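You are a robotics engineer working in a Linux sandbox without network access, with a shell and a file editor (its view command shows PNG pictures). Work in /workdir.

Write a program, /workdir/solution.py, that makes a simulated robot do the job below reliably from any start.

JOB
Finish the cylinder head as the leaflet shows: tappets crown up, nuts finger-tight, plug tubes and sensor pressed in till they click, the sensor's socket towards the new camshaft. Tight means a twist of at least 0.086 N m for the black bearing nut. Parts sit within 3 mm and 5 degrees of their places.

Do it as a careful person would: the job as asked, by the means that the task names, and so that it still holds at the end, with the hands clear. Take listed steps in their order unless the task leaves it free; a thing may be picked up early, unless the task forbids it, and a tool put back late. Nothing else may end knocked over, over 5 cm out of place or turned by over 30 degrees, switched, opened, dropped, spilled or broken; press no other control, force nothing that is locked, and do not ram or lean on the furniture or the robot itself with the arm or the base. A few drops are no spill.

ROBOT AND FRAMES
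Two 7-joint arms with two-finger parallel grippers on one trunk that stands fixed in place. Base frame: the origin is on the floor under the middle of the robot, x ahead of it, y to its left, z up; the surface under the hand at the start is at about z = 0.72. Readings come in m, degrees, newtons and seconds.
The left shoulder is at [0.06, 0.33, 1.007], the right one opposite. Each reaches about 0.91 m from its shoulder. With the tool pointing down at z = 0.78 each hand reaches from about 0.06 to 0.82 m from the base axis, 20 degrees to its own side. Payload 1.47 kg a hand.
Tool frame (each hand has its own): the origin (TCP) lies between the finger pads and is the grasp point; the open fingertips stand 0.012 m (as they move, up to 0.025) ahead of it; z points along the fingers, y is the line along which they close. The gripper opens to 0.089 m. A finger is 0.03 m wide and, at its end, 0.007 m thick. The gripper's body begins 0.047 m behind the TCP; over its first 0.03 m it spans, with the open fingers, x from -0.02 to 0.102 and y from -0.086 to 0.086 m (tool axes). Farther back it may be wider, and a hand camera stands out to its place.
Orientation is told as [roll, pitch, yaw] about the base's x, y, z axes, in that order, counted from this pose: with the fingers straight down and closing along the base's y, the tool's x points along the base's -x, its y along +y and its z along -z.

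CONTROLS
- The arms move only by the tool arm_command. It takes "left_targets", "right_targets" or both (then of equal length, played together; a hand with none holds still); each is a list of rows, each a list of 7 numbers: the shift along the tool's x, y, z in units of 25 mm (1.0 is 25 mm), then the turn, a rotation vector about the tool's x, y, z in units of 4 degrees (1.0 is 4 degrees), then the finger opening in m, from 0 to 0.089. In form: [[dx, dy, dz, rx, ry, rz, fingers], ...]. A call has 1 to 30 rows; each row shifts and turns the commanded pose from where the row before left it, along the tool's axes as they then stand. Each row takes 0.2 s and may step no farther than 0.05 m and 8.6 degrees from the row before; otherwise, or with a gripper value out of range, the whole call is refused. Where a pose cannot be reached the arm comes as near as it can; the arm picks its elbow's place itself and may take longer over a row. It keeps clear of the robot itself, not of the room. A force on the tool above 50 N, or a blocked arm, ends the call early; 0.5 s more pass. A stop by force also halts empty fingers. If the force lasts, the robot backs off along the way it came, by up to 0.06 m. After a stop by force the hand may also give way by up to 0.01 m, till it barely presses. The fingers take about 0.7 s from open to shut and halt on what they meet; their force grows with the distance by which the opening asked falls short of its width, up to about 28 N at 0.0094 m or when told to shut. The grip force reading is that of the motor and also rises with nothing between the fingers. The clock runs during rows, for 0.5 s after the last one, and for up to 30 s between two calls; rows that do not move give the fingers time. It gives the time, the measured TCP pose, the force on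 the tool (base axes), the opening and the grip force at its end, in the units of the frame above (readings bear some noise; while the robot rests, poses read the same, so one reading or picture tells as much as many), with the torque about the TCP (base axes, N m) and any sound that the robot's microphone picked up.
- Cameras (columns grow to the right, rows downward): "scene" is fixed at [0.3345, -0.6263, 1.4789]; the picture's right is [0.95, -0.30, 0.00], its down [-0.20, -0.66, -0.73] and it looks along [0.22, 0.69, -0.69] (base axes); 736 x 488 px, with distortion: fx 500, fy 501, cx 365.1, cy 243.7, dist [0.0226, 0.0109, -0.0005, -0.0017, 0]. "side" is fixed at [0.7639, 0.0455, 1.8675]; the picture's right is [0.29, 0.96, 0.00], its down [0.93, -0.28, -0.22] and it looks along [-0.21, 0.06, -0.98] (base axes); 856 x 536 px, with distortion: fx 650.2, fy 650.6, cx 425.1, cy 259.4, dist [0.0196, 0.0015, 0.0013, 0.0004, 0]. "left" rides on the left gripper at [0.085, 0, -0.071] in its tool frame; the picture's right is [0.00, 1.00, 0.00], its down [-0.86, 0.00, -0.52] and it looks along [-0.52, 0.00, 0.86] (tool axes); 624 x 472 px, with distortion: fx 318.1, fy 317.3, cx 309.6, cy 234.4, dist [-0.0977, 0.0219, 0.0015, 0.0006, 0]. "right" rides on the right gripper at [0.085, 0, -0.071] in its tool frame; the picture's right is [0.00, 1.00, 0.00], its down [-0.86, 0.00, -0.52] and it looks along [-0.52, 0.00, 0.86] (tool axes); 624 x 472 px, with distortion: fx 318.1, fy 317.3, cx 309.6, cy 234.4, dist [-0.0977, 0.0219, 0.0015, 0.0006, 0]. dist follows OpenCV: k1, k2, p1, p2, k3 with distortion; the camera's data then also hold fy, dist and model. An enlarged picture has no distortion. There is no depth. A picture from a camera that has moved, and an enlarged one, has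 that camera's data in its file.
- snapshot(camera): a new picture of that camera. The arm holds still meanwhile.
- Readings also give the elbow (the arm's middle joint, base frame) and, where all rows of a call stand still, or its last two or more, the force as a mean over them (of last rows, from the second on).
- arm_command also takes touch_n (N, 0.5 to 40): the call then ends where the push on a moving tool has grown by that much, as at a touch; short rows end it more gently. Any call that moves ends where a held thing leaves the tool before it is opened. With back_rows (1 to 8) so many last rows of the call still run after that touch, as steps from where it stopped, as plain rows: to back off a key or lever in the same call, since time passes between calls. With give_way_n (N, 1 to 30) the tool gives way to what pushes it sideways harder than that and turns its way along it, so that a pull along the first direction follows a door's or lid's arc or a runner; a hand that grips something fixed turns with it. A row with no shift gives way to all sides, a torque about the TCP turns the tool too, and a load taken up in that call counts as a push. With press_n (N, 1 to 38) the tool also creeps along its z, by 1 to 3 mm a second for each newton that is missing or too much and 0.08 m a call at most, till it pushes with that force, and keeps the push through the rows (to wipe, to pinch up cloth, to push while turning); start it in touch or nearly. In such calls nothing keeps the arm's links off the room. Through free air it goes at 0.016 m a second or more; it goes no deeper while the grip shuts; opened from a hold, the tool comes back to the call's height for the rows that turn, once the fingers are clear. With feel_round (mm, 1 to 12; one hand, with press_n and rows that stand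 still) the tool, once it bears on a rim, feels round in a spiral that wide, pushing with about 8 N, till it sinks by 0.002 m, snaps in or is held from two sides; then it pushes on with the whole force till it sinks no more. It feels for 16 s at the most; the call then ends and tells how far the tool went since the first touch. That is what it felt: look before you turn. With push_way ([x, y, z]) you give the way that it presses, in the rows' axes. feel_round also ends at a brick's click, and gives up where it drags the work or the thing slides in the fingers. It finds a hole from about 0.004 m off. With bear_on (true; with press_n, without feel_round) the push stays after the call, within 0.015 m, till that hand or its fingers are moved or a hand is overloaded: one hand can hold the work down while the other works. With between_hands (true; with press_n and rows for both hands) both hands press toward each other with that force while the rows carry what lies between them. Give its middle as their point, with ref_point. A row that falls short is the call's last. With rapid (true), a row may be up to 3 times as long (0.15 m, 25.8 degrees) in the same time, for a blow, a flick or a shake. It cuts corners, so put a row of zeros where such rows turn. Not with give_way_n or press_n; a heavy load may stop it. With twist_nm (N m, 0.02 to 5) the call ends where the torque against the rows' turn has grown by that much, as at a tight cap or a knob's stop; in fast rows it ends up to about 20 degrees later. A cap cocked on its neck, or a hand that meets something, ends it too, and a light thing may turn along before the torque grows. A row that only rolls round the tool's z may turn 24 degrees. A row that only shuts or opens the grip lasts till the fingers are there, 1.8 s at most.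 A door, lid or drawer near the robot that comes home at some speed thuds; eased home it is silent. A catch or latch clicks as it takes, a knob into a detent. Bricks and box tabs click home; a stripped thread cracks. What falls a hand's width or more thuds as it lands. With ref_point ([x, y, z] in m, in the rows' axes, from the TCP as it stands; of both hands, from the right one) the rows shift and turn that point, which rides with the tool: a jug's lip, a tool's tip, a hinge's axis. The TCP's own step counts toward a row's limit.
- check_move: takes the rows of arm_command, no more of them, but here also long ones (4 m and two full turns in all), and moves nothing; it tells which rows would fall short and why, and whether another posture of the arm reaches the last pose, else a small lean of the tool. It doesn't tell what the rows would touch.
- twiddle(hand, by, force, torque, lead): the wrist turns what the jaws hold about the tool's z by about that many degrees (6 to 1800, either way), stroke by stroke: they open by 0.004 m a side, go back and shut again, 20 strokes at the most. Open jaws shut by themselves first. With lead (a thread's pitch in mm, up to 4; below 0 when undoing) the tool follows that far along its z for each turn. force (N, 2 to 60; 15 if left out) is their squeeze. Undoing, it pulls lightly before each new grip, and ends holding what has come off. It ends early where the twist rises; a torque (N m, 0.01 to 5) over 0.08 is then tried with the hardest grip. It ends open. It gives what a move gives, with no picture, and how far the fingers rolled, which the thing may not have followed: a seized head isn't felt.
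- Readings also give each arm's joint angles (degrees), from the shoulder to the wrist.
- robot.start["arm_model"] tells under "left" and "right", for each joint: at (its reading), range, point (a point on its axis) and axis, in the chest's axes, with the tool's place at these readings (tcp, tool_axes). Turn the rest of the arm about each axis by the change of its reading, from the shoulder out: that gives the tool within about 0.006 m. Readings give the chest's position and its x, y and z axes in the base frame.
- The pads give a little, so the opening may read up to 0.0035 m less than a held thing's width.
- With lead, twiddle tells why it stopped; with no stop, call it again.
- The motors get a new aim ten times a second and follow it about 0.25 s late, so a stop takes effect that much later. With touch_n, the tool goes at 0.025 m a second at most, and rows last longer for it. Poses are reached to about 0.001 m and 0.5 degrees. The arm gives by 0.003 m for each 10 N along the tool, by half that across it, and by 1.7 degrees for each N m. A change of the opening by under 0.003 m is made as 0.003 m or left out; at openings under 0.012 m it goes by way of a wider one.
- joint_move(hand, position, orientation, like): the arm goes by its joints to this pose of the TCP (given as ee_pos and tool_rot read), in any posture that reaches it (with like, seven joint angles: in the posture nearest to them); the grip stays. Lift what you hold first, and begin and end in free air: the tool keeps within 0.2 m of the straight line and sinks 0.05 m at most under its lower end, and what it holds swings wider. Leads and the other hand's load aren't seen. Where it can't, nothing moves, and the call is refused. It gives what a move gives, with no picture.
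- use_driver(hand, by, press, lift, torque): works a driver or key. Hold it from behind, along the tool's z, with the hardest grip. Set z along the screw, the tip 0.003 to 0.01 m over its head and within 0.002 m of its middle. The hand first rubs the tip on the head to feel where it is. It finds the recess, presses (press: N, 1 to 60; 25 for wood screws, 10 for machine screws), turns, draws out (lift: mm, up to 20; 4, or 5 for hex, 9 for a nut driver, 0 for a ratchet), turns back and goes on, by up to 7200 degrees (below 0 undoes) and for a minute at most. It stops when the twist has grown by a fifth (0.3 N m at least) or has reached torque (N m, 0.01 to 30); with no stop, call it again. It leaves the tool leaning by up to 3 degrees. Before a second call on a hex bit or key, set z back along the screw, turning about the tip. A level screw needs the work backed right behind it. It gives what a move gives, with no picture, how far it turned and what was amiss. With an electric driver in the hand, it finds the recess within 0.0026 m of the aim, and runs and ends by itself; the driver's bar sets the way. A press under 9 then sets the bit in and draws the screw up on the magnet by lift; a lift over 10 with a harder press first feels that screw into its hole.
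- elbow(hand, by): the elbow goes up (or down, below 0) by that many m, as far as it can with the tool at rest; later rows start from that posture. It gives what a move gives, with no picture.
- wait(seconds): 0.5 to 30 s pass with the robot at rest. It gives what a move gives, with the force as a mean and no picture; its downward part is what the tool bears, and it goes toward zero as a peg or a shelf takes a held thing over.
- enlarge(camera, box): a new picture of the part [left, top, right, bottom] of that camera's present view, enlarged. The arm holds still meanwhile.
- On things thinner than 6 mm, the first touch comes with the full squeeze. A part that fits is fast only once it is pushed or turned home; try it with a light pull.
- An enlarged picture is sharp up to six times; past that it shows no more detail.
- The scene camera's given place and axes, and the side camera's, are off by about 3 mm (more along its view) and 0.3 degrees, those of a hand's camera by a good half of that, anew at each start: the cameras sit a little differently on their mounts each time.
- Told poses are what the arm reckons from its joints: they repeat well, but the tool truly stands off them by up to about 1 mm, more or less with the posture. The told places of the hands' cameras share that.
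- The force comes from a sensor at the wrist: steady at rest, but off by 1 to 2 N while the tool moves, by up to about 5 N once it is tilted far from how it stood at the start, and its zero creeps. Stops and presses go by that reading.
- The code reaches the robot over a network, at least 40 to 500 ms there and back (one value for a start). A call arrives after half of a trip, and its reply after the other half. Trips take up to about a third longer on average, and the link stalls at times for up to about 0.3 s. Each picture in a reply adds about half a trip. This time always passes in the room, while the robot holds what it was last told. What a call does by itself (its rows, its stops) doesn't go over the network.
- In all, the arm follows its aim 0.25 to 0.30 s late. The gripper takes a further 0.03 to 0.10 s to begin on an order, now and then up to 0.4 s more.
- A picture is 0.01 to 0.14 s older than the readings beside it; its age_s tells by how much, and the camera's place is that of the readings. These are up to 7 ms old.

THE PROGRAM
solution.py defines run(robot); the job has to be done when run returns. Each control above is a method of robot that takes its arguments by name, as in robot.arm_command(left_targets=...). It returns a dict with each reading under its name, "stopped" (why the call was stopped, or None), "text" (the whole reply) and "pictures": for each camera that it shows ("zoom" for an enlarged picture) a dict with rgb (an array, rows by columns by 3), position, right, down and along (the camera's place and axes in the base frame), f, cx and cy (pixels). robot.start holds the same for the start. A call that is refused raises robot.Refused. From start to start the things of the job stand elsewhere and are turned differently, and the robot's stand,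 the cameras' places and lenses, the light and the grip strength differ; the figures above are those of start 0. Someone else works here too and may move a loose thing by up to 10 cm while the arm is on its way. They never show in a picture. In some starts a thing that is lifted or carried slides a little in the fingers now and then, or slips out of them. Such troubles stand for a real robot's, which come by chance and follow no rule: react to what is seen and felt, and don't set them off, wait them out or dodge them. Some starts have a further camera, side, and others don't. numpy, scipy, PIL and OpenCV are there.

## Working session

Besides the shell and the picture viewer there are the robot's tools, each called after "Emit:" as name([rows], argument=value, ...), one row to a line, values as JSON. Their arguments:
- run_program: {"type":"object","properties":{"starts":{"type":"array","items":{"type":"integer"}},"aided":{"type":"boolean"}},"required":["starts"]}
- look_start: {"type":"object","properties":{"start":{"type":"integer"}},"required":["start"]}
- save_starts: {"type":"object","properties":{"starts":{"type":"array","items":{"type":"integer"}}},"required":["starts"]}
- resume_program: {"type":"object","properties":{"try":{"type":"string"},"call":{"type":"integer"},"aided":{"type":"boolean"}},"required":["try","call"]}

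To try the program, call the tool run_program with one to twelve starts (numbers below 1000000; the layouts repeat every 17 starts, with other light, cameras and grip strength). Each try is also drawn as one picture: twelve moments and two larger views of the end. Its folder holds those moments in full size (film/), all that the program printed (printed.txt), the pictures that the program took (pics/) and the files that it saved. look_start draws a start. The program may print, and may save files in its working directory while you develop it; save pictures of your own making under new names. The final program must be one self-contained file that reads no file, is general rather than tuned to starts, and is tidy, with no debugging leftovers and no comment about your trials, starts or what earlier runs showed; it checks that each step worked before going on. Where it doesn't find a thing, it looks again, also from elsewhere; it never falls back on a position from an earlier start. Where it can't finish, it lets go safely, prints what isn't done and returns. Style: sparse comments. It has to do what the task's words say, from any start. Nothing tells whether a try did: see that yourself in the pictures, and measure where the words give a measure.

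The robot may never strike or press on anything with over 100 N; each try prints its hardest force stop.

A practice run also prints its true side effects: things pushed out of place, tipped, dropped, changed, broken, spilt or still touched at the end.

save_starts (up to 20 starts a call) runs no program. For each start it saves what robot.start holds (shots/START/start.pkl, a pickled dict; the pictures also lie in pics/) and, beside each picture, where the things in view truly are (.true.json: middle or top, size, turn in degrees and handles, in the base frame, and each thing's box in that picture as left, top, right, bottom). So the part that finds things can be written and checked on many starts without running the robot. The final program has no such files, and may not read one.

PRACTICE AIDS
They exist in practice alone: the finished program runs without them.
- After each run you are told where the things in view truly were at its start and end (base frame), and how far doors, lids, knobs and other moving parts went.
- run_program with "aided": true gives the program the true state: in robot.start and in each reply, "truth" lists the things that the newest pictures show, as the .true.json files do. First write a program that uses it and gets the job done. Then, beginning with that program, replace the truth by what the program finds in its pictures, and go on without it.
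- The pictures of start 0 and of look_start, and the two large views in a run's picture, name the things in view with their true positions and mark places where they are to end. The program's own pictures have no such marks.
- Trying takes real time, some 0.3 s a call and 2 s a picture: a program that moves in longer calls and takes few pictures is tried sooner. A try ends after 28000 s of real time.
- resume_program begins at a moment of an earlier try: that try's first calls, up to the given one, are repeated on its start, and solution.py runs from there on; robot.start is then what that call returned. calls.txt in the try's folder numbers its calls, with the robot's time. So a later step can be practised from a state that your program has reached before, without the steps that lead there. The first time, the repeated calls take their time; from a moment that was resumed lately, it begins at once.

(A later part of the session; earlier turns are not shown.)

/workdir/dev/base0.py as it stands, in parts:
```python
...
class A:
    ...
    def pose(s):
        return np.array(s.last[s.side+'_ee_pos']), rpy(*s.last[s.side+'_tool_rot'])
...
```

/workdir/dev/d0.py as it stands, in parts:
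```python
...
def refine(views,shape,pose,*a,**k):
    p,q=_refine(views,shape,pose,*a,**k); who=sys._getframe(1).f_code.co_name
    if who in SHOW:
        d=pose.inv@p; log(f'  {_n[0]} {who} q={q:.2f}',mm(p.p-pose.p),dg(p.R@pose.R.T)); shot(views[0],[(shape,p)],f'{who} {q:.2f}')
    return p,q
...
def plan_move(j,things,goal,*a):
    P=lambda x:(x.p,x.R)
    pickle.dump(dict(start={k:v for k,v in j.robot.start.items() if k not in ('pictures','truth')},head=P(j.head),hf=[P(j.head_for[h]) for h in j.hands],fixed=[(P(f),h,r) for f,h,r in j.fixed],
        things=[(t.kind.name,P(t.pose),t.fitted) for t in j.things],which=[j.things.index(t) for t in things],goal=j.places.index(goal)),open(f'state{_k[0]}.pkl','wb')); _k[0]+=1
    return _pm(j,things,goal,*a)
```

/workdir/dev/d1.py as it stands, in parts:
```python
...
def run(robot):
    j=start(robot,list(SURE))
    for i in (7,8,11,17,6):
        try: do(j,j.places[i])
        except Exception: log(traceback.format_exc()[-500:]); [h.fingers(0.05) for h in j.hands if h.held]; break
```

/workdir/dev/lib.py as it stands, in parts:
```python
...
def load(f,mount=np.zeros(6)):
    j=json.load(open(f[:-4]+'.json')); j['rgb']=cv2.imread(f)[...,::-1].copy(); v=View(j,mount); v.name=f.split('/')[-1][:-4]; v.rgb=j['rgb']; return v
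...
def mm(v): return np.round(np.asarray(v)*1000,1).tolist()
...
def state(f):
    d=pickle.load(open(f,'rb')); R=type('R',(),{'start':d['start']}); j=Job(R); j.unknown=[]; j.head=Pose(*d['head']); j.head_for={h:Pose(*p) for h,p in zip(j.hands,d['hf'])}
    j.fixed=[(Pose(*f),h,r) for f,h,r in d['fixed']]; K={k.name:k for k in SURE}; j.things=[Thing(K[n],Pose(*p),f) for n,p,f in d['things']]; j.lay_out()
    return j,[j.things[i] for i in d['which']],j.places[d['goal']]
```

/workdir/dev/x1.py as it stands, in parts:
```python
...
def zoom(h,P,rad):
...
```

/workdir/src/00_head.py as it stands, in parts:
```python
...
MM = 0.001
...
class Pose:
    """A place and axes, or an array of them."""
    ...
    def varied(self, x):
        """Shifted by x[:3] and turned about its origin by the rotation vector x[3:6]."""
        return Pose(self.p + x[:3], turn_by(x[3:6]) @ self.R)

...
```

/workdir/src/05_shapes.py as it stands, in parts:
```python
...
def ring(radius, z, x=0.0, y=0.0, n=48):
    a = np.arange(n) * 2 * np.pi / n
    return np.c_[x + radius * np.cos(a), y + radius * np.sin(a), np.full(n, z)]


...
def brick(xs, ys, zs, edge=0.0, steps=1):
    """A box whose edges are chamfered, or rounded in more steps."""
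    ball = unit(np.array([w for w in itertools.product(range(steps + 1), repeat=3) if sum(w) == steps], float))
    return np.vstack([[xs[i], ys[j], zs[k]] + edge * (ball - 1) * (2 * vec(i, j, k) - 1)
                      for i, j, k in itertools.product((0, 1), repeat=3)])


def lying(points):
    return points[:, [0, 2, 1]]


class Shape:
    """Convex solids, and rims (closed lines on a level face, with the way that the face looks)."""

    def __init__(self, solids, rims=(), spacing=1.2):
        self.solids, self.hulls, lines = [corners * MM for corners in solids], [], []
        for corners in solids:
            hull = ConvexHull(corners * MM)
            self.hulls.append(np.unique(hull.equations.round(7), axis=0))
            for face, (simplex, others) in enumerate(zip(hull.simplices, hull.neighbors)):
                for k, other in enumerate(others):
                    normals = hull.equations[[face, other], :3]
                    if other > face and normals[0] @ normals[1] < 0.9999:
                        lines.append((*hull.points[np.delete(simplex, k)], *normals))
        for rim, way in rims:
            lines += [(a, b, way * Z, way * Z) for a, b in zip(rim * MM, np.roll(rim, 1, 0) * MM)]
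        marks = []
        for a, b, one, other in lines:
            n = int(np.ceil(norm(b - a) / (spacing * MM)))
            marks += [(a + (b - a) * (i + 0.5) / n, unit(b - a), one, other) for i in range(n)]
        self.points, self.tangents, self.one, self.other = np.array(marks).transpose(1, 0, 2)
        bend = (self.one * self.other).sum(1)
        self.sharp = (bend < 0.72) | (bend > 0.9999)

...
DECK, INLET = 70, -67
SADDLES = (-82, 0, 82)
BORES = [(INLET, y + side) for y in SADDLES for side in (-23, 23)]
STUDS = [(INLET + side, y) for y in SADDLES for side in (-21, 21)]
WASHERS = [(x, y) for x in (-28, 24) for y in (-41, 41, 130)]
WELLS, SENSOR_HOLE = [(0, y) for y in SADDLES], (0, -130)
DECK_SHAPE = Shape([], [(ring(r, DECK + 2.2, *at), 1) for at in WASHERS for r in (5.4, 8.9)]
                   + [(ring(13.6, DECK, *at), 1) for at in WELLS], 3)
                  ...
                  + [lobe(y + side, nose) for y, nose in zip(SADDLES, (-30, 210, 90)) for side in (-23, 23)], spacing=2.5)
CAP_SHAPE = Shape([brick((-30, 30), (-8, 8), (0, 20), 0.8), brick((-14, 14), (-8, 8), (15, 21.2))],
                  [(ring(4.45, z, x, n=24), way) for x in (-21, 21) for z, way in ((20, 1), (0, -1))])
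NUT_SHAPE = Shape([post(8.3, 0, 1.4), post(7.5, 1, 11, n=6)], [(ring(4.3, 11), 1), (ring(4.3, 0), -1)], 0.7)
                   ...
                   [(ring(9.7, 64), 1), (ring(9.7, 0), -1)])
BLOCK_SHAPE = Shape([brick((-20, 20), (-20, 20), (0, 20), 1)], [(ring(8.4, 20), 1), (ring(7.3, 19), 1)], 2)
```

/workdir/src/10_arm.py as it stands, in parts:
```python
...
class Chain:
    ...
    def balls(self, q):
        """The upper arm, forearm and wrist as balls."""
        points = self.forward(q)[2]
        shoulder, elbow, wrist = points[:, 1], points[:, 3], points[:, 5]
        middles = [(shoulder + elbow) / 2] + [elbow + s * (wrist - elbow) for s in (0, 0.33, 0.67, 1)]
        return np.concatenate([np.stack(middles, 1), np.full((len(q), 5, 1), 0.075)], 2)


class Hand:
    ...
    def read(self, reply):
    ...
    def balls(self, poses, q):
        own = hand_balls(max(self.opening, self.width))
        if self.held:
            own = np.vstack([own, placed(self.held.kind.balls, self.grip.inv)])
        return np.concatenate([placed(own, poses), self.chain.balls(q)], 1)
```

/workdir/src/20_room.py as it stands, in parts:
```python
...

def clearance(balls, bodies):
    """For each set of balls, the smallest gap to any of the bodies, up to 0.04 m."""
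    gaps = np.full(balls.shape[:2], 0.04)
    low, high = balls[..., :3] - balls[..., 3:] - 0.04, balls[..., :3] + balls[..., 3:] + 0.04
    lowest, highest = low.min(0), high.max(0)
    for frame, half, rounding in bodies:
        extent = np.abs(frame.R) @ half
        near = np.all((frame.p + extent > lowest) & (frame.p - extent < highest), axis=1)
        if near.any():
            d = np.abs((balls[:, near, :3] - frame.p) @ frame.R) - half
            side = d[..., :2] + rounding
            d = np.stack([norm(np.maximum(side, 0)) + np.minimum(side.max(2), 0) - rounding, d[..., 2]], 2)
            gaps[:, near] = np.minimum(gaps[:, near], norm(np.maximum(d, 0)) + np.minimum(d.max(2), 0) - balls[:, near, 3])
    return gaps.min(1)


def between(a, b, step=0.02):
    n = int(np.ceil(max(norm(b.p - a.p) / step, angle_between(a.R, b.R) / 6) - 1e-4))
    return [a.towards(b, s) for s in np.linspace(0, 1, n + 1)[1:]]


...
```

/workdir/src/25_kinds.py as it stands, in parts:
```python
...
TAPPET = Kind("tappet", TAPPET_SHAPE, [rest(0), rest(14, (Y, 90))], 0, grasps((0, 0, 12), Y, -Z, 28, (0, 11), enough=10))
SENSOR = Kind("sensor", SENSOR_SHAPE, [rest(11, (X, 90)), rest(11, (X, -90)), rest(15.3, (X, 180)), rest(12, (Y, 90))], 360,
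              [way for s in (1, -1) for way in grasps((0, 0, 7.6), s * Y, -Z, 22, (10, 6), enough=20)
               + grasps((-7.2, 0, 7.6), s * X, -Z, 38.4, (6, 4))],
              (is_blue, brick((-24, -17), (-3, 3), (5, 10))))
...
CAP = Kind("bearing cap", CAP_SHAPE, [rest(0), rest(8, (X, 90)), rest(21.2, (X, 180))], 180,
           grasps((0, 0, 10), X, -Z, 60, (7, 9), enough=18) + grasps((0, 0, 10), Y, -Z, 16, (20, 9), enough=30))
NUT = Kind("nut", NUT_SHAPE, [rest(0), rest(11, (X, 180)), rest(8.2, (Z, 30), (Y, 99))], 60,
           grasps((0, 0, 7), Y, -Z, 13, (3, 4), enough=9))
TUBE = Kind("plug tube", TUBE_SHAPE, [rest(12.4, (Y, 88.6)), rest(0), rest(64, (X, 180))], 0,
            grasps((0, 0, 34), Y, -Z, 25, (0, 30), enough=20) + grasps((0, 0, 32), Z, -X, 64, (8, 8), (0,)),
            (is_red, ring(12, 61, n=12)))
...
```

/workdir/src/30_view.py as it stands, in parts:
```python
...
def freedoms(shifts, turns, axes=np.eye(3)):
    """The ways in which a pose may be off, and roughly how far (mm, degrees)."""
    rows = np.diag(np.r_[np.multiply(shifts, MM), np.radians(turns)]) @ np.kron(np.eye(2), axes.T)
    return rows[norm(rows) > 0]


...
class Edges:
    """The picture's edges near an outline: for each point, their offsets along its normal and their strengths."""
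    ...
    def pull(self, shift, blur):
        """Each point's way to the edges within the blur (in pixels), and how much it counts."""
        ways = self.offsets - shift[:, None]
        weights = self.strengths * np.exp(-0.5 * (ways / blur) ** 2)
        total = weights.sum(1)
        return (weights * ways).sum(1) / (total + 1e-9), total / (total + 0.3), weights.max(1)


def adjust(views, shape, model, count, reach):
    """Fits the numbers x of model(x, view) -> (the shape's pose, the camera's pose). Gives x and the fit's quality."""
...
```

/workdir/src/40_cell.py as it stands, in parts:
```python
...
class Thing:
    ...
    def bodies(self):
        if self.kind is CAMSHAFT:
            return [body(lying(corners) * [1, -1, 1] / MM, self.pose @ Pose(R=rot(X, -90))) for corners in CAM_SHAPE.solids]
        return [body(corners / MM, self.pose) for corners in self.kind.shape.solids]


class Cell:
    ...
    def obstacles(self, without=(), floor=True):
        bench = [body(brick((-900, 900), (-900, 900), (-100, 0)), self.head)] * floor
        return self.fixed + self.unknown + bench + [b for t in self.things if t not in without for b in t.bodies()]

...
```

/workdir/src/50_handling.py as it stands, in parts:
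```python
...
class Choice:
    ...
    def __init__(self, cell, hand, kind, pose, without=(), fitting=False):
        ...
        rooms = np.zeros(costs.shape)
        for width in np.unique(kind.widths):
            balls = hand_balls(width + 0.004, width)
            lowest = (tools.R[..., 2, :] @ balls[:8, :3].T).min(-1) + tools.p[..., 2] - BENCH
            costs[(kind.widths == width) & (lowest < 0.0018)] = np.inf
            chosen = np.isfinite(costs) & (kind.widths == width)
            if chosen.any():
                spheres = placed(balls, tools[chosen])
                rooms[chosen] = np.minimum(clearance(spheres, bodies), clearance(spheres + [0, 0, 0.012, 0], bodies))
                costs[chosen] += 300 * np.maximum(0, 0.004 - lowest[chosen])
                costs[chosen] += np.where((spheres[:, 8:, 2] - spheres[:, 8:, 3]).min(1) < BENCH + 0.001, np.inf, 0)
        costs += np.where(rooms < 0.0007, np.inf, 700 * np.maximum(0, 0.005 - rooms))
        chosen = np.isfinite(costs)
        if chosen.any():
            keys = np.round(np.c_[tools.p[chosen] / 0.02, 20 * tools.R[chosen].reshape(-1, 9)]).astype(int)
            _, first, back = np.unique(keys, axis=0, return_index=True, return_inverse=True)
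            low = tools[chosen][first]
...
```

```bash
cd /workdir; ls runs/017_start22 | head -80 | tr '\n' ' '; ls runs/017_start22/pics | tr '\n' ' ' | cut -c1-1500; cut -c1-220 runs/017_start22/log.txt | head -80
```

```text
calls.txt film film.png log.txt o000.jpg o001.jpg o002.jpg o003.jpg o004.jpg o005.jpg o006.jpg o007.jpg o008.jpg o009.jpg o010.jpg o011.jpg o012.jpg o013.jpg o014.jpg o015.jpg o016.jpg o017.jpg o018.jpg o019.jpg o020.jpg o021.jpg o022.jpg o023.jpg o024.jpg o025.jpg pics printed.txt solution.py state0.pkl state1.pkl state2.pkl state3.pkl state4.pkl state5.pkl state6.pkl state7.pkl 000_left.json 000_left.png 000_right.json 000_right.png 000_scene.json 000_scene.png 000_side.json 000_side.png 005_zoom.json 005_zoom.png 008_zoom.json 008_zoom.png 010_zoom.json 010_zoom.png 013_zoom.json 013_zoom.png 015_zoom.json 015_zoom.png 019_zoom.json 019_zoom.png 026_zoom.json 026_zoom.png 029_zoom.json 029_zoom.png 031_zoom.json 031_zoom.png 034_zoom.json 034_zoom.png 038_zoom.json 038_zoom.png 040_zoom.json 040_zoom.png 043_zoom.json 043_zoom.png 047_zoom.json 047_zoom.png 052_zoom.json 052_zoom.png 054_zoom.json 054_zoom.png 057_zoom.json 057_zoom.png 060_zoom.json 060_zoom.png 065_zoom.json 065_zoom.png 076_zoom.json 076_zoom.png 077_zoom.json 077_zoom.png 088_zoom.json 088_zoom.png 097_zoom.json 097_zoom.png 115_zoom.json 115_zoom.png 116_zoom.json 116_zoom.png 128_zoom.json 128_zoom.png 137_zoom.json 137_zoom.png 148_zoom.json 148_zoom.png 149_zoom.json 149_zoom.png 172_zoom.json 172_zoom.png 184_zoom.json 184_zoom.png 201_zoom.json 201_zoom.png 219_zoom.json 219_zoom.png 220_zoom.json 220_zoom.png 231_zoom.json 231_zoom.png 240_zoom.json 240_zoom.png 251_zoom.json 251_zoom.png 268_zoom.json 268_zoom.png 283_zoom.json 283_zoom.png 284_zoom.json 284_zoom.png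 297_zoom.json 297_zoom.png 308_zoom.json 308_zoom.png 309_zoom.json 309_zoom.png 321_zoom.json 321_zoom.png 
left [1.4, -1.6, -0.4] [ 0.08 -0.03 -0.03] [514.4, -100.8, 719.8]
right [-1.8, 1.3, 3.1] [0.02 0.14 0.04] [515.4, -101.1, 720.1]
camshaft right cost 3.9 grasp [-2.5, 27.0, 11.1] [127.3, 127.3, 0.0] to [447.9, -101.1, 815.0] plan s 0.3
  0 pick q=0.53 [0.3, -0.0, 0.0] [0.0, 0.0, 0.1]
  w 0.0349 0.0343 [ 0.2  0.2 -7.4] [ 0.03  0.04 -0.01]
  1 grip q=0.51 [-0.1, 0.9, 0.6] [0.2, 0.0, -0.0]
  2 see_deck q=0.80 [-0.3, 0.2, 0.1] [0.0, 0.0, 0.0]
  lower [-0.4, 0.1, 0.8] [-0.4 -0.1 -5.3] stopped in row 19 (right hand): the force on the tool changed by as much as was asked; the commanded pose now lies on the row's line, as far along as the tool got
  3 grip q=0.51 [0.2, -0.3, 0.3] [0.1, 0.0, -0.0]
   part-goal [-0.3, -0.2, 1.1]
bearing cap right cost 0.9 grasp [0.0, 0.0, 25.0] [127.3, 127.3, 0.0] to [448.1, -183.1, 815.0] plan s 2.1
  4 pick q=0.42 [0.6, 0.8, 0.0] [0.0, 0.0, -0.3]
  w 0.0601 0.06 [ 0.1  0.2 -0.6] [-0.05  0.01 -0.01]
  5 grip q=0.39 [-0.5, 2.1, 1.5] [0.9, 0.0, -0.0]
  6 see_deck q=0.60 [-0.2, 0.1, 0.1] [0.0, 0.0, 0.0]
  lower [-0.4, 0.5, 2.0] [-1.5  2.2  1. ] stopped in row 14 (right hand): the force on the tool changed by as much as was asked; the commanded pose now lies on the row's line, as far along as the tool got
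   feel [-0.4, 1.1, 1.5] [-0.4  0.1 -0.2] [-0.03  0.04  0.  ] 0.0601 ({'stopped': 'stopped in row 2 (right hand): it sank and bears again, or is held from two sides; the commanded pose is now the measured one', 't': 209.
  7 grip q=0.43 [0.8, -0.1, 0.6] [0.7, -0.0, 0.0]
   part-goal [0.4, 1.2, 2.2]
nut right cost 1.9 grasp [0.0, 0.0, 30.1] [0.0, 180.0, 0.0] to [427.1, -183.2, 835.0] plan s 0.8
  8 pick q=0.71 [2.1, 0.7, 0.0] [0.0, 0.0, -27.7]
  w 0.0132 0.013 [ 0.3  0.  -0.2] [-0.02  0.04  0.  ]
  9 grip q=0.60 [0.7, -1.0, -1.5] [-2.2, -1.3, -0.0]
  10 see_deck q=0.71 [-0.5, 0.1, 0.0] [0.0, 0.0, 0.0]
  lower [0.5, 0.4, 11.0] [0.3 0.  0. ] stopped in row 5 (right hand): the force on the tool changed by as much as was asked; the commanded pose now lies on the row's line, as far along as the tool got
   twiddle [0.1, -1.0, 5.8] [0.3 0.5 0. ] [-0.09  0.03 -0.01] 0.0211 ({'stopped': None, 't': 319.2, 'fingers rolled': 1160.0, 'strokes': 7}, ['fingers rolled: 1160.0', 'strokes: 7'])
   twiddle [0.4, -0.8, 1.8] [-0.1  0.5  0.1] [-0.09 -0.03 -0.01] 0.0211 ({'stopped': None, 't': 387.2, 'fingers rolled': 1080.0, 'strokes': 7}, ['fingers rolled: 1080.0', 'strokes: 7'])
   twiddle [0.1, -1.1, 0.9] [0.3 0.9 0. ] [-0.15  0.04  0.  ] 0.0211 ({'stopped': 'the twist at the wrist rose to the torque asked for', 't': 418.1, 'fingers rolled': 183.0, 'strokes': 4}, ['fingers rolled: 183.0', 'stro
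plug tube left cost 5.3 grasp [19.1, 0.0, 45.0] [-0.0, -120.0, -0.0] to [489.3, 139.0, 720.0] plan s 60.5
  11 pick q=0.51 [1.0, -0.9, 0.0] [0.0, -0.0, -0.3]
  w 0.0248 0.025 [ 0.1  0.5 -0.1] [-0.03  0.   -0.01]
  12 grip q=0.76 [-1.3, 1.6, -0.6] [-0.2, 0.1, 0.0]
  lower [-0.1, 0.3, 0.6] [-0.4 -0.4  1.6] stopped in row 4 (left hand): the force on the tool changed by as much as was asked; the commanded pose now lies on the row's line, as far along as the tool got
plug tube left cost 1.2 grasp [0.0, 0.0, 53.1] [0.0, 180.0, 0.0] to [515.1, -182.9, 776.4] plan s 21.0
  13 pick q=0.63 [0.2, -1.2, 0.0] [-0.0, 0.0, 0.3]
  w 0.0267 0.025 [-0.5  0.  -1. ] [ 0.   -0.09 -0.01]
  14 grip q=0.36 [-1.0, 0.1, -0.0] [0.1, -0.3, 0.0]
  15 see_deck q=0.30 [-0.5, -0.3, 0.1] [0.0, 0.0, -0.0]
  lower [-0.1, -1.3, 0.7] [-2.3  1.8  6.9] None
   press10 [-0.0, -1.6, 0.5] [-3.3  3.   9.6] [ 0.09 -0.11 -0.01] 0.0267 ({'stopped': None, 't': 562.1, "left joints allow a turn about the tool's z of": [260.0, -120.0]}, ["left joints allow a turn about the tool's z of
   press18 [-0.1, -1.0, -2.6] [-7.5  7.7 16.6] [ 0.15 -0.1  -0.04] 0.0272 ({'stopped': None, 't': 564.1, "left joints allow a turn about the tool's z of": [260.0, -120.0], 'heard': 'snap'}, ["left joints allow a turn abo
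   press26 [1.3, -0.4, -13.6] [-7.5 10.7 22.8] [ 0.51  0.11 -0.01] 0.0248 ({'stopped': None, 't': 566.2, "left joints allow a turn about the tool's z of": [260.0, -120.0]}, ["left joints allow a turn about the tool's z o
  16 grip q=0.12 [-5.9, 0.9, 1.6] [-0.1, 0.3, -0.0]
   part-goal [-4.2, 0.5, -12.0]
sensor right cost 0.1 grasp [-7.2, -16.7, 7.6] [-69.3, -69.3, -69.3] to [335.2, 63.1, 731.0] plan s 17.6
  17 pick q=0.80 [0.0, 1.3, 0.0] [0.0, -0.0, 1.0]
  w 0.0379 0.0384 [ 0.   0.4 -0.3] [-0.08  0.    0.  ]
  18 grip q=0.75 [-1.0, -0.3, 0.0] [0.1, 0.1, 0.0]
  lower [-0.2, -0.0, 0.0] [0.3 1.  0.4] stopped in row 4 (right hand): the force on the tool changed by as much as was asked; the commanded pose now lies on the row's line, as far along as the tool got
sensor right cost 9.2 grasp [-7.2, -19.3, 25.0] [-110.4, 110.4, 29.6] to [568.1, -371.4, 740.0] plan s 14.9
  19 pick q=0.69 [0.9, 1.3, 0.0] [0.0, 0.0, -0.9]
  w 0.0379 0.0384 [-3.   2.3 -2.8] [-0.43 -0.47  0.07]
  20 grip q=0.74 [0.1, 0.7, 0.3] [0.7, -0.7, -0.0]
  21 set_down q=0.67 [-1.0, -1.3, 2.5] [0.0, 0.0, -0.4]
  lower [1.0, 0.7, -1.2] [0.7 2.1 0.4] stopped in row 8 (right hand): the force on the tool changed by as much as was asked; the commanded pose now lies on the row's line, as far along as the tool got
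sensor right cost 8.0 grasp [-11.0, 0.0, 33.2] [178.5, 0.0, 23.5] to [515.3, -230.9, 790.0] plan s 1.1
  22 pick q=0.81 [1.0, 0.4, 0.0] [-0.0, 0.0, -0.0]
  w 0.0224 0.022 [-0.7  1.1 -1.3] [-0.19 -0.13 -0.02]
  23 grip q=0.78 [-0.4, 0.8, -1.3] [-0.0, 1.3, -0.0]
  24 see_deck q=0.10 [-0.1, 0.1, -0.0] [0.0, 0.0, 0.0]
  lower [-0.2, 0.2, 10.8] [-1.2  0.6 -0.9] stopped in row 5 (right hand): the force on the tool changed by as much as was asked; the commanded pose now lies on the row's line, as far along as the tool got
   press10 [0.2, 0.4, 11.3] [-8.2 -0.7  8.4] [-0.22  0.08 -0.05] 0.022 ({'stopped': None, 't': 734.1, "right joints allow a turn about the tool's z of": [150.0, -200.0]}, ["right joints allow a turn about the tool's z of
   press18 [0.1, 0.4, 11.2] [-11.2  -1.3  14.3] [-0.25  0.13 -0.07] 0.022 ({'stopped': None, 't': 736.1, "right joints allow a turn about the tool's z of": [150.0, -200.0]}, ["right joints allow a turn about the tool's z
   press26 [2.0, 0.5, 10.9] [-14.3  -2.4  21.2] [-0.31  0.21 -0.08] 0.022 ({'stopped': None, 't': 738.2, "right joints allow a turn about the tool's z of": [150.0, -200.0]}, ["right joints allow a turn about the tool's z
  25 grip q=0.75 [-1.0, 0.2, 0.9] [-0.0, 3.7, -0.0]
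   part-goal [1.0, 0.7, 11.8]
```

View /workdir/start0/pics/000_side.png

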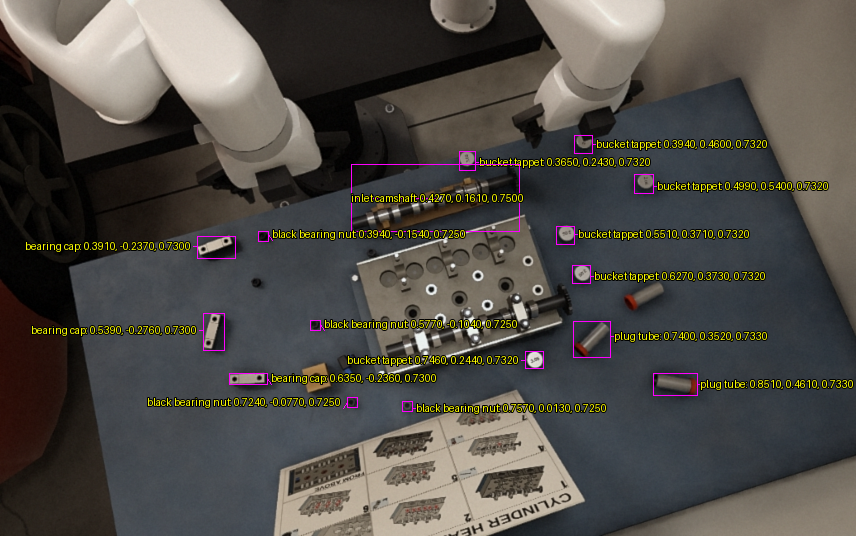

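```bash
cd /workdir; rm -f /tmp/m.png; cat dev/v2.py; python3 - <<'E'
import cv2,numpy as np
ims=[]
for n in ('088','097','128','137','148','149'):
    pass
import glob
fs=sorted(glob.glob('runs/017_start22/pics/*zoom.png'))
print([(i,f[-12:-9]) for i,f in enumerate(fs)][18:])
ims=[cv2.imread(fs[18+k]) for k in (4,5,7,6)]
ims=[np.clip(255*(i/255.)**(1/1.5),0,255).astype(np.uint8) for i in ims]
cv2.imwrite('/tmp/m.png',np.vstack([np.hstack(ims[:2]),np.hstack(ims[2:])]))
E
```

```text
from lib import *
cal=np.load('/workdir/dev/cal008.npy')[:6]
def L(*n): return [load(f'/workdir/runs/008_start5/pics/{i:03d}_zoom.png',cal) for i in n]
ims=[]
def score(vs,sh,p):
    t=[]
    for v in vs:
        e=Edges(v,sh,p,0.001); t.append(e.pull(np.zeros(len(e.uv)),0.0002*e.scale)[2])
    t=np.concatenate(t); return t.sum()-0.35*len(t)
def dims(vs,build,d,pose,free,passes=3,span=1.6):
    for ps in range(passes):
        pose,q=refine(vs,build(**d),pose,free,0.001)
        for k in d:
            c=[d[k]+x for x in np.linspace(-span,span,17)/(1+ps)]; c=[x for x in c if not(k[0]=='c' and x<0.1)]
            d[k]=round(float(c[int(np.argmax([score(vs,build(**{**d,k:x}),pose) for x in c]))]),2)
    print(d,pose.p*1000,round(q,2))
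    for v in vs: ims.append(draw(v,[(build(**d),pose)],1.6))
    return pose
def P(p,r): return Pose(np.array(p)/1000,turn_by(np.radians(r)))
if __name__=='__main__':
  dims(L(77,83),lambda x0,x1,w,h,c,sx,sw,s0,s1,r,l,c2:Shape([brick((x0,x1),(-w,w),(0,h),c,3),brick((sx,-10),(-sw,sw),(s0,s1),1,3),turned((r-c2,l),(r,l+c2),(r,1))],spacing=0.8),
     dict(x0=-12,x1=11,w=11,h=15.5,c=2.5,sx=-26,sw=7,s0=2.5,s1=12.5,r=6.5,l=-13.5,c2=1),P([629.33,-321.54,732.46],[-48.94,94.23,-94.23]),FREE)
  dims(L(89,95),lambda w,h,c,r,r2:Shape([brick((-w,w),(-w,w),(0,h),c)],[(ring(r,h-(r2-r)),1),(ring(r2,h),1)],1),dict(w=20,h=20,c=1,r=7.3,r2=8.3),P([567.2,-372.51,720.5],[0,0,-179.8]),SLIDE)
  dims(L(101,107),lambda l,w,h,c,m,h2,r,a:Shape([brick((-l,l),(-w,w),(0,h),c),brick((-m,m),(-w,w),(15,h2))],[(ring(r,h,x,n=24),1) for x in (-a,a)],0.8),dict(l=30,w=8,h=20,c=.8,m=14,h2=21.5,r=4.4,a=21),P([372.56,-320.47,720.7],[0,0,145.09]),SLIDE)
  dims(L(113,119),lambda R,f,H,h,r:Shape([post(R,0,f),post(H,1,h,n=6)],[(ring(r,h),1)],0.5),dict(R=8.3,f=2,H=7.5,h=11.5,r=4.3),P([435.87,-439.78,720.7],[0,0,-12.08]),SLIDE,span=0.8)
  dims(L(149,155,161),lambda r,c,R,a,b,c2,i:Shape([turned((r-c,0),(r,c),(r,60)),turned((R,a),(R,b-c2),(R-c2,b))],[(ring(i,0),-1)],0.8),dict(r=12.4,c=.8,R=14,a=56,b=64,c2=.6,i=10.3),P([516.04,175.21,732.78],[-65.03,76.26,83.21]),FREE,span=0.8)
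  vs=L(155,161,51,71,50,70); t=json.load(open(glob.glob('/workdir/shots/5/pics/*scene.true.json')[0])); 
  print([(k['name'],k['centre']) for k in t if 'tapp' in k['name']])
  mont(ims,4,480)
[(18, '065'), (19, '076'), (20, '077'), (21, '088'), (22, '097'), (23, '115'), (24, '116'), (25, '128'), (26, '137'), (27, '148'), (28, '149'), (29, '172'), (30, '184'), (31, '201'), (32, '219'), (33, '220'), (34, '231'), (35, '240'), (36, '251'), (37, '268'), (38, '283'), (39, '284'), (40, '297'), (41, '308'), (42, '309'), (43, '321')]
```

View /tmp/m.png

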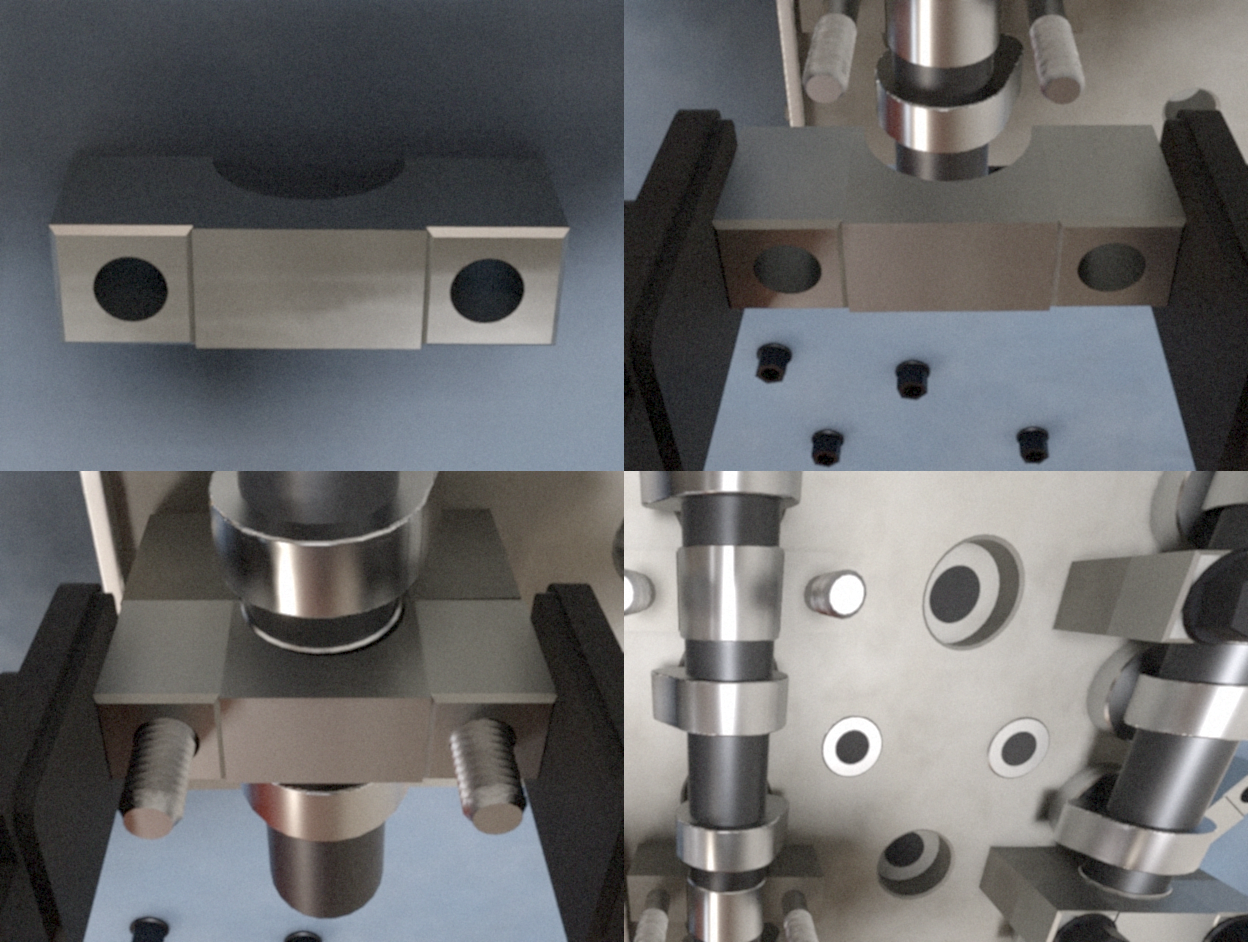

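```bash
cd /workdir; rm -f /tmp/m.png; python3 - <<'E'
import cv2,numpy as np
ims=[cv2.imread(f'runs/017_start22/pics/{k}_zoom.png') for k in ('184','201','219','220','308','309')]
ims=[cv2.resize(np.clip(255*(i/255.)**(1/1.5),0,255).astype(np.uint8),(480,363),interpolation=cv2.INTER_AREA) for i in ims]
cv2.imwrite('/tmp/m.png',np.vstack([np.hstack(ims[:3]),np.hstack(ims[3:])]))
E
```

```text
(no output)
```

View /tmp/m.png

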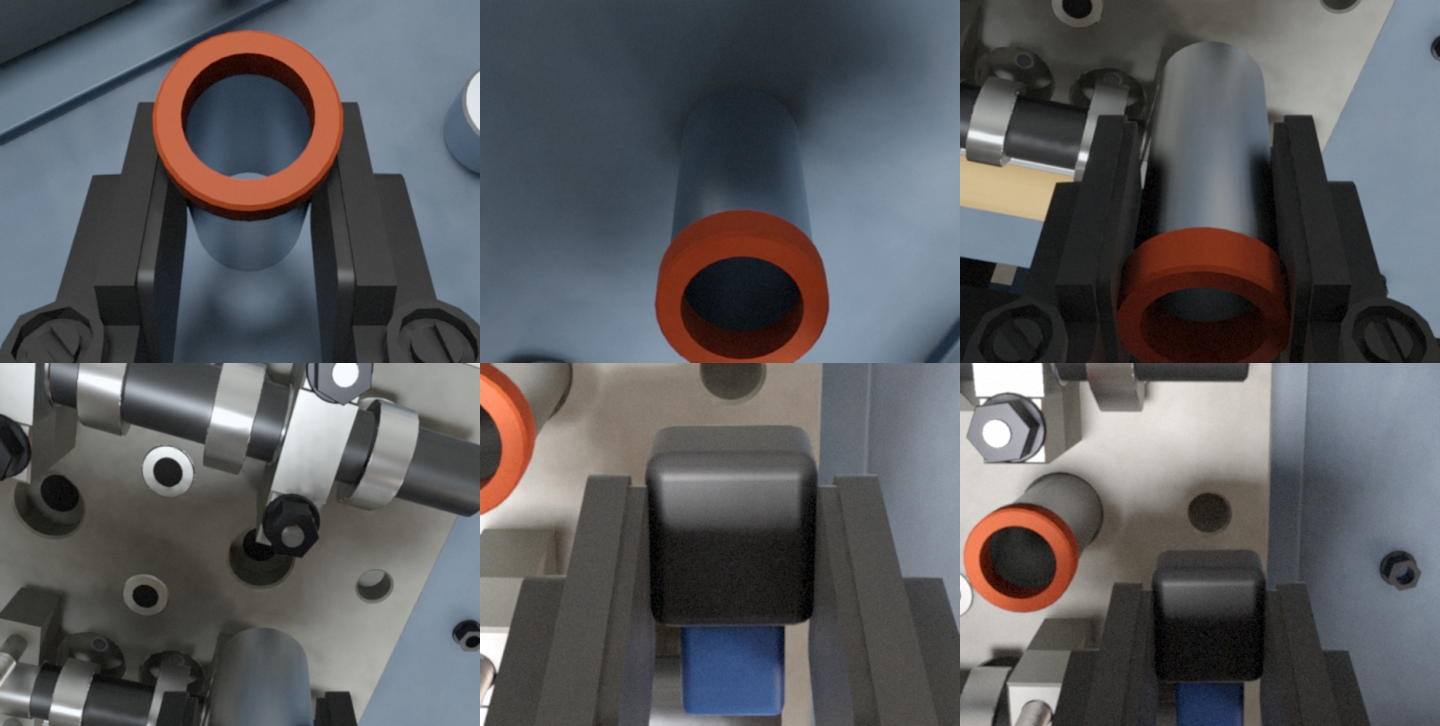

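```bash
cd /workdir; python3 - <<'E'
import re
s=open('src/05_shapes.py').read()
s=s.replace("""    a = np.arange(n) * 2 * np.pi / n
    return np.c_[x + radius * np.cos(a), y + radius * np.sin(a), np.full(n, z)]""","""    a = np.linspace(0, 2 * np.pi, n + 1)
    return np.c_[x + radius * np.cos(a), y + radius * np.sin(a), np.full(n + 1, z)]""")
s=s.replace('"""Convex solids, and rims (closed lines on a level face, with the way that the face looks)."""','"""Convex solids, and rims (lines on a flat face, with the way that the face looks)."""')
s=s.replace("lines += [(a, b, way * Z, way * Z) for a, b in zip(rim * MM, np.roll(rim, 1, 0) * MM)]","lines += [(a, b, way, way) for a, b in zip(rim[1:] * MM, rim * MM)]")
s=re.sub(r"\), 1\)", "), Z)", s); s=s.replace("0), -1)","0), -Z)")
s=s.replace("""CAP_SHAPE = Shape([brick((-30, 30), (-8, 8), (0, 20), 0.8), brick((-14, 14), (-8, 8), (15, 21.2))],
                  [(ring(4.45, z, x, n=24), way) for x in (-21, 21) for z, way in ((20, 1), (0, -1))])""",
"""CAP_SHAPE = Shape([brick(xs, (-8, 8), (0, 20), 0.7) for xs in ((-30, -14), (14, 30))] + [brick((-14, 14), (-8, 8), (19.9, 20))],
                  [(ring(4.45, z, x, n=24), way) for x in (-21, 21) for z, way in ((20, Z), (0, -Z))]
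                  + [(lying(ring(12.3, 8 * s)[:25]), s * Y) for s in (-1, 1)])""")
open('src/05_shapes.py','w').write(s)
E
tail -22 src/05_shapes.py | cut -c1-170
cat > dev/v6.py <<'E'
from lib import *
def cal(vs,head,shape):
    mount, place = freedoms((1.5,) * 3, (0.2,) * 3), freedoms((3, 3, 0.3), (0, 0, 0.5))
    x,q=adjust(vs,shape,lambda x,v:(head.varied(x[6:]@place),v.told@Pose().varied(x[:6]@mount)),10,0.003)
    for v in vs: v.pose=v.told@Pose().varied(x[:6]@mount)
    return x[:6]@mount,head.varied(x[6:]@place),q
fs=sorted(glob.glob('/workdir/runs/017_start22/pics/*zoom.png'))
def score(vs,sh,p):
    t=[]
    for v in vs:
        e=Edges(v,sh,p,0.001); t.append(e.pull(np.zeros(len(e.uv)),0.0002*e.scale)[2])
    t=np.concatenate(t); return t.mean(),len(t)
if __name__=='__main__':
  for grp in (fs[1:7],fs[7:12]):
    vs=[load(f) for f in grp]; head=Pose([.515,-.101,.72])
    m,h,q=cal(vs,head,DECK_SHAPE); print(mm(m[:3]),mm(h.p),q,[mm(v.pose.p) for v in vs])
    for name,spots,r0,z0 in (('wash_o',WASHERS,8.9,72.2),('wash_i',WASHERS,5.4,72.2),('well',WELLS,13.3,70),('bore',BORES,14.6,70),('sens',[SENSOR_HOLE],7,70),('stud',STUDS,3.4,128.7),('estud',[(x,y) for x in (33,75) for y in SADDLES],3.4,128.7)):
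        best=max((score(vs,Shape([],[(ring(r,z,*a,n=24),Z) for a in spots],1.5),h)[0],r,z) for r in r0+np.arange(-1.2,1.3,.2) for z in z0+np.arange(-1.5,1.6,.5))
        sh=Shape([],[(ring(best[1],best[2],*a,n=24),Z) for a in spots],1.5)
        p,q=refine(vs,sh,h,freedoms((1,1,1),(0,0,0)),0.001); print(name,np.round(best,2),mm(p.p-h.p),round(q,2))
E
cd dev; time python3 v6.py
```

```text
DECK, INLET = 70, -67
SADDLES = (-82, 0, 82)
BORES = [(INLET, y + side) for y in SADDLES for side in (-23, 23)]
STUDS = [(INLET + side, y) for y in SADDLES for side in (-21, 21)]
WASHERS = [(x, y) for x in (-28, 24) for y in (-41, 41, 130)]
WELLS, SENSOR_HOLE = [(0, y) for y in SADDLES], (0, -130)

DECK_SHAPE = Shape([], [(ring(r, DECK + 2.2, *at), Z) for at in WASHERS for r in (5.4, 8.9)]
                   + [(ring(13.6, DECK, *at), Z) for at in WELLS], 3)
TAPPET_SHAPE = Shape([turned((13.2, 0), (14, 0.8), (14, 23.2), (13.2, 24))])
SENSOR_SHAPE = Shape([brick((-11.9, 11.9), (-10.9, 10.9), (0, 15.3), 2.4, 3), brick((-26.4, -10), (-6.9, 6.9), (3.1, 12.8), 1.3, 3),
                      turned((5.1, -13.6), (6.5, -12.1), (6.5, 1)), post(6.7, -8.2, -6.6)], spacing=0.8)
CAM_SHAPE = Shape([lying(post(*size, n=32)) for size in ((11, -139, 160), (24, 158, 165), (14.4, 69.3, 72), (14.4, 92, 94.7),
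                                                          *[(11.8, y - 9, y + 9) for y in SADDLES])]
                  + [lobe(y + side, nose) for y, nose in zip(SADDLES, (-30, 210, 90)) for side in (-23, 23)], spacing=2.5)
CAP_SHAPE = Shape([brick(xs, (-8, 8), (0, 20), 0.7) for xs in ((-30, -14), (14, 30))] + [brick((-14, 14), (-8, 8), (19.9, 20))],
                  [(ring(4.45, z, x, n=24), way) for x in (-21, 21) for z, way in ((20, Z), (0, -Z))]
                  + [(lying(ring(12.3, 8 * s)[:25]), s * Y) for s in (-1, 1)])
NUT_SHAPE = Shape([post(8.3, 0, 1.4), post(7.5, 1, 11, n=6)], [(ring(4.3, 11), Z), (ring(4.3, 0), -Z)], 0.7)
TUBE_SHAPE = Shape([turned((11.7, 0), (12.4, 0.7), (12.4, 60)), post(13.7, 55.5, 64)],
                   [(ring(9.7, 64), Z), (ring(9.7, 0), -Z)])
BLOCK_SHAPE = Shape([brick((-20, 20), (-20, 20), (0, 20), Z)], [(ring(8.4, 20), Z), (ring(7.3, 19), Z)], 2)
[-1.8, 1.3, 3.1] [515.4, -101.1, 720.1] 0.7077847679181088 [[512.9, -62.4, 1028.6], [513.5, -58.6, 1117.8], [516.4, -58.4, 1028.3], [513.5, -58.7, 1008.0], [515.3, -63.1, 1058.1], [510.5, -61.5, 1028.0]]
wash_o [ 0.6  8.9 72.2] [-0.0, 0.0, 0.1] 0.76
wash_i [ 0.65  5.2  72.2 ] [0.0, 0.0, 0.1] 0.82
well [ 0.43 13.7  70.  ] [0.0, -0.0, -0.1] 0.69
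bore [ 0.27 15.2  70.  ] [0.0, -0.1, -0.2] 0.52
sens [ 0.59  7.2  69.5 ] [0.0, -0.0, 0.0] 0.67
stud [  0.4   3.  128.7] [0.0, 0.0, 0.2] 0.69
estud [  0.47   3.2  128.7 ] [0.1, 0.0, 0.0] 0.71
[1.5, -1.6, -0.4] [514.4, -100.8, 719.8] 0.8772542116060298 [[515.4, -61.7, 1119.6], [513.0, -63.0, 1029.6], [514.7, -63.0, 1010.1], [511.2, -61.6, 1059.8], [481.6, -32.7, 1058.9]]
wash_o [ 0.76  8.9  72.2 ] [0.0, 0.0, -0.1] 0.92
wash_i [ 0.83  5.2  72.2 ] [0.0, 0.0, 0.0] 0.97
well [ 0.58 13.7  70.  ] [-0.0, -0.0, 0.4] 0.84
bore [ 0.4 15.2 70.5] [0.1, 0.0, 0.0] 0.66
sens [ 0.66  7.   69.5 ] [0.1, 0.1, 0.0] 0.92
stud [  0.52   3.   128.7 ] [-0.0, -0.0, -0.2] 0.84
estud [  0.65   3.2  128.7 ] [-0.0, -0.0, -0.1] 0.92
real	0m14.142s
user	0m14.057s
sys	0m0.124s
```

```bash
cd /workdir; python3 - <<'E'
s=open('src/05_shapes.py').read()
s=s.replace("(0, 20), Z)], [(ring(8.4","(0, 20), 1)], [(ring(8.4")
s=s.replace("""DECK_SHAPE = Shape([], [(ring(r, DECK + 2.2, *at), Z) for at in WASHERS for r in (5.4, 8.9)]
                   + [(ring(13.6, DECK, *at), Z) for at in WELLS], 3)
""","""EXHAUST_STUDS = [(x, y) for x in (33, 75) for y in SADDLES]

DECK_SHAPE = Shape([], [(ring(radius, z, *at, n), Z) for spots, radius, z, n in (
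    (WASHERS, 5.2, DECK + 2.2, 24), (WASHERS, 8.9, DECK + 2.2, 32), (WELLS, 13.7, DECK, 40), ([SENSOR_HOLE], 7.1, DECK, 32),
    (STUDS + EXHAUST_STUDS, 3.1, 128.7, 16)) for at in spots], 3)
""").replace("SENSOR_HOLE = [(0, y) for y in SADDLES], (0, -130)\n\n","SENSOR_HOLE = [(0, y) for y in SADDLES], (0, -130)\n")
open('src/05_shapes.py','w').write(s)
E
grep -n "Z)" src/05_shapes.py | cut -c1-120; cd dev; cat > p1.py <<'E'
from lib import *
import cProfile,pstats
for k in TAPPET,SENSOR,CAP,NUT,TUBE: print(k.name,len(k.widths),len(k.alike.p))
j,th,goal=state('/workdir/runs/017_start22/state3.pkl')
cProfile.run('m=plan_move(j,th,goal)','/tmp/prof'); pstats.Stats('/tmp/prof').sort_stats('cumtime').print_stats(14)
print(len(j.obstacles()))
E
python3 p1.py | cut -c1-130 | grep -v '^$'
```

```text
89:DECK_SHAPE = Shape([], [(ring(radius, z, *at, n), Z) for spots, radius, z, n in (
99:                  [(ring(4.45, z, x, n=24), way) for x in (-21, 21) for z, way in ((20, Z), (0, -Z))]
101:NUT_SHAPE = Shape([post(8.3, 0, 1.4), post(7.5, 1, 11, n=6)], [(ring(4.3, 11), Z), (ring(4.3, 0), -Z)], 0.7)
103:                   [(ring(9.7, 64), Z), (ring(9.7, 0), -Z)])
104:BLOCK_SHAPE = Shape([brick((-20, 20), (-20, 20), (0, 20), 1)], [(ring(8.4, 20), Z), (ring(7.3, 19), Z)], 2)
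tappet 1563 24
sensor 7040 1
bearing cap 4658 2
nut 1150 6
plug tube 2082 24
Sun Dec 27 01:08:23 2026    /tmp/prof
         1231116 function calls (1218448 primitive calls) in 69.449 seconds
   Ordered by: cumulative time
   List reduced from 192 to 14 due to restriction <14>
   ncalls  tottime  percall  cumtime  percall filename:lineno(function)
        1    0.000    0.000   69.449   69.449 {built-in method builtins.exec}
        1    0.000    0.000   69.449   69.449 <string>:1(<module>)
        1    0.000    0.000   69.449   69.449 solution.py:1052(plan_move)
   290/54    0.001    0.000   69.419    1.286 {built-in method builtins.min}
       53    0.000    0.000   69.419    1.310 solution.py:1061(link)
      159    0.001    0.000   69.419    0.437 solution.py:1062(<genexpr>)
      318    0.015    0.000   69.404    0.218 solution.py:1056(choice)
       52    0.843    0.016   69.389    1.334 solution.py:980(__init__)
      225   29.135    0.129   61.335    0.273 solution.py:390(clearance)
14136/1704    0.009    0.000   57.708    0.034 {built-in method builtins.any}
       48    0.000    0.000   57.706    1.202 solution.py:1072(<genexpr>)
    75035   28.003    0.000   28.003    0.000 {method 'reduce' of 'numpy.ufunc' objects}
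    15082    0.030    0.000   18.922    0.001 {method 'max' of 'numpy.ndarray' objects}
68
```

```bash
cd /workdir; python3 - <<'E'
s=open('src/20_room.py').read()
a=s.index('def clearance('); b=s.index('def between(')
s=s[:a]+'''def corner_gap(a, b):
    return np.hypot(np.maximum(a, 0), np.maximum(b, 0)) + np.minimum(np.maximum(a, b), 0)


def clearance(balls, bodies, most=0.04):
    """For each set of balls, the smallest gap to any of the bodies."""
    flat = balls.reshape(-1, 4).T.copy()
    middles, radii = flat[:3], flat[3]
    low, high = middles - radii - most, middles + radii + most
    lowest, highest, gaps = low.min(1), high.max(1), np.full(len(radii), most)
    for frame, half, rounding in bodies:
        begin, end = frame.p - np.abs(frame.R) @ half, frame.p + np.abs(frame.R) @ half
        if np.all((end > lowest) & (begin < highest)):
            near = np.flatnonzero((low[2] < end[2]) & (low[1] < end[1]) & (high[1] > begin[1])
                                  & (low[0] < end[0]) & (high[0] > begin[0]))
            a, b, c = np.abs(frame.R.T @ (middles[:, near] - frame.p[:, None])) - half[:, None]
            side = corner_gap(a + rounding, b + rounding) - rounding
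            gaps[near] = np.minimum(gaps[near], corner_gap(side, c) - radii[near])
    return gaps.reshape(balls.shape[:2]).min(1)


'''+s[b:]
open('src/20_room.py','w').write(s)
s=open('src/50_handling.py').read()
s=s.replace("np.minimum(clearance(spheres, bodies), clearance(spheres + [0, 0, 0.012, 0], bodies))","np.minimum(*[clearance(spheres + [0, 0, up, 0], bodies, 0.008) for up in (0, 0.012)])")
open('src/50_handling.py','w').write(s)
E
cd dev; python3 p1.py | cut -c1-130 | grep -v '^$' | tail -15; grep -n -i -B1 -A2 "left the tool" ../runs/014*/log.txt ../runs/014*/printed.txt | cut -c1-260 | head -20; tail -12 ../runs/014*/calls.txt | cut -c1-200
```

```text
        1    0.000    0.000   20.572   20.572 {built-in method builtins.exec}
        1    0.000    0.000   20.572   20.572 <string>:1(<module>)
        1    0.000    0.000   20.572   20.572 solution.py:1057(plan_move)
   290/54    0.000    0.000   20.562    0.381 {built-in method builtins.min}
       53    0.000    0.000   20.562    0.388 solution.py:1066(link)
      159    0.001    0.000   20.562    0.129 solution.py:1067(<genexpr>)
      318    0.013    0.000   20.547    0.065 solution.py:1061(choice)
       52    1.405    0.027   20.534    0.395 solution.py:985(__init__)
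14136/1704    0.008    0.000   19.549    0.011 {built-in method builtins.any}
       48    0.000    0.000   19.547    0.407 solution.py:1077(<genexpr>)
      225    9.222    0.041   11.761    0.052 solution.py:394(clearance)
      104    0.509    0.005    4.554    0.044 solution.py:258(solve)
     1872    0.470    0.000    1.995    0.001 solution.py:40(rotvec)
     1924    1.306    0.001    1.499    0.001 solution.py:248(forward)
68
../runs/014_start5/printed.txt-82-    raise Trouble(f"the {mover.side} arm was stopped on its way ({mover.stopped})")
../runs/014_start5/printed.txt:83:<run_path>.Trouble: the left arm was stopped on its way (stopped in row 2 (left hand): the held thing left the tool; the commanded pose is now the measured one)
185 324.5 s arm_command
186 326.4 s arm_command
187 328.0 s arm_command
188 334.0 s joint_move
189 335.2 s arm_command
190 335.9 s arm_command
191 336.0 s enlarge
192 337.1 s arm_command
193 339.7 s arm_command
194 340.7 s arm_command
195 342.2 s arm_command
196 343.4 s arm_commandgrep: ../runs/014*/log.txt: No such file or directory
```

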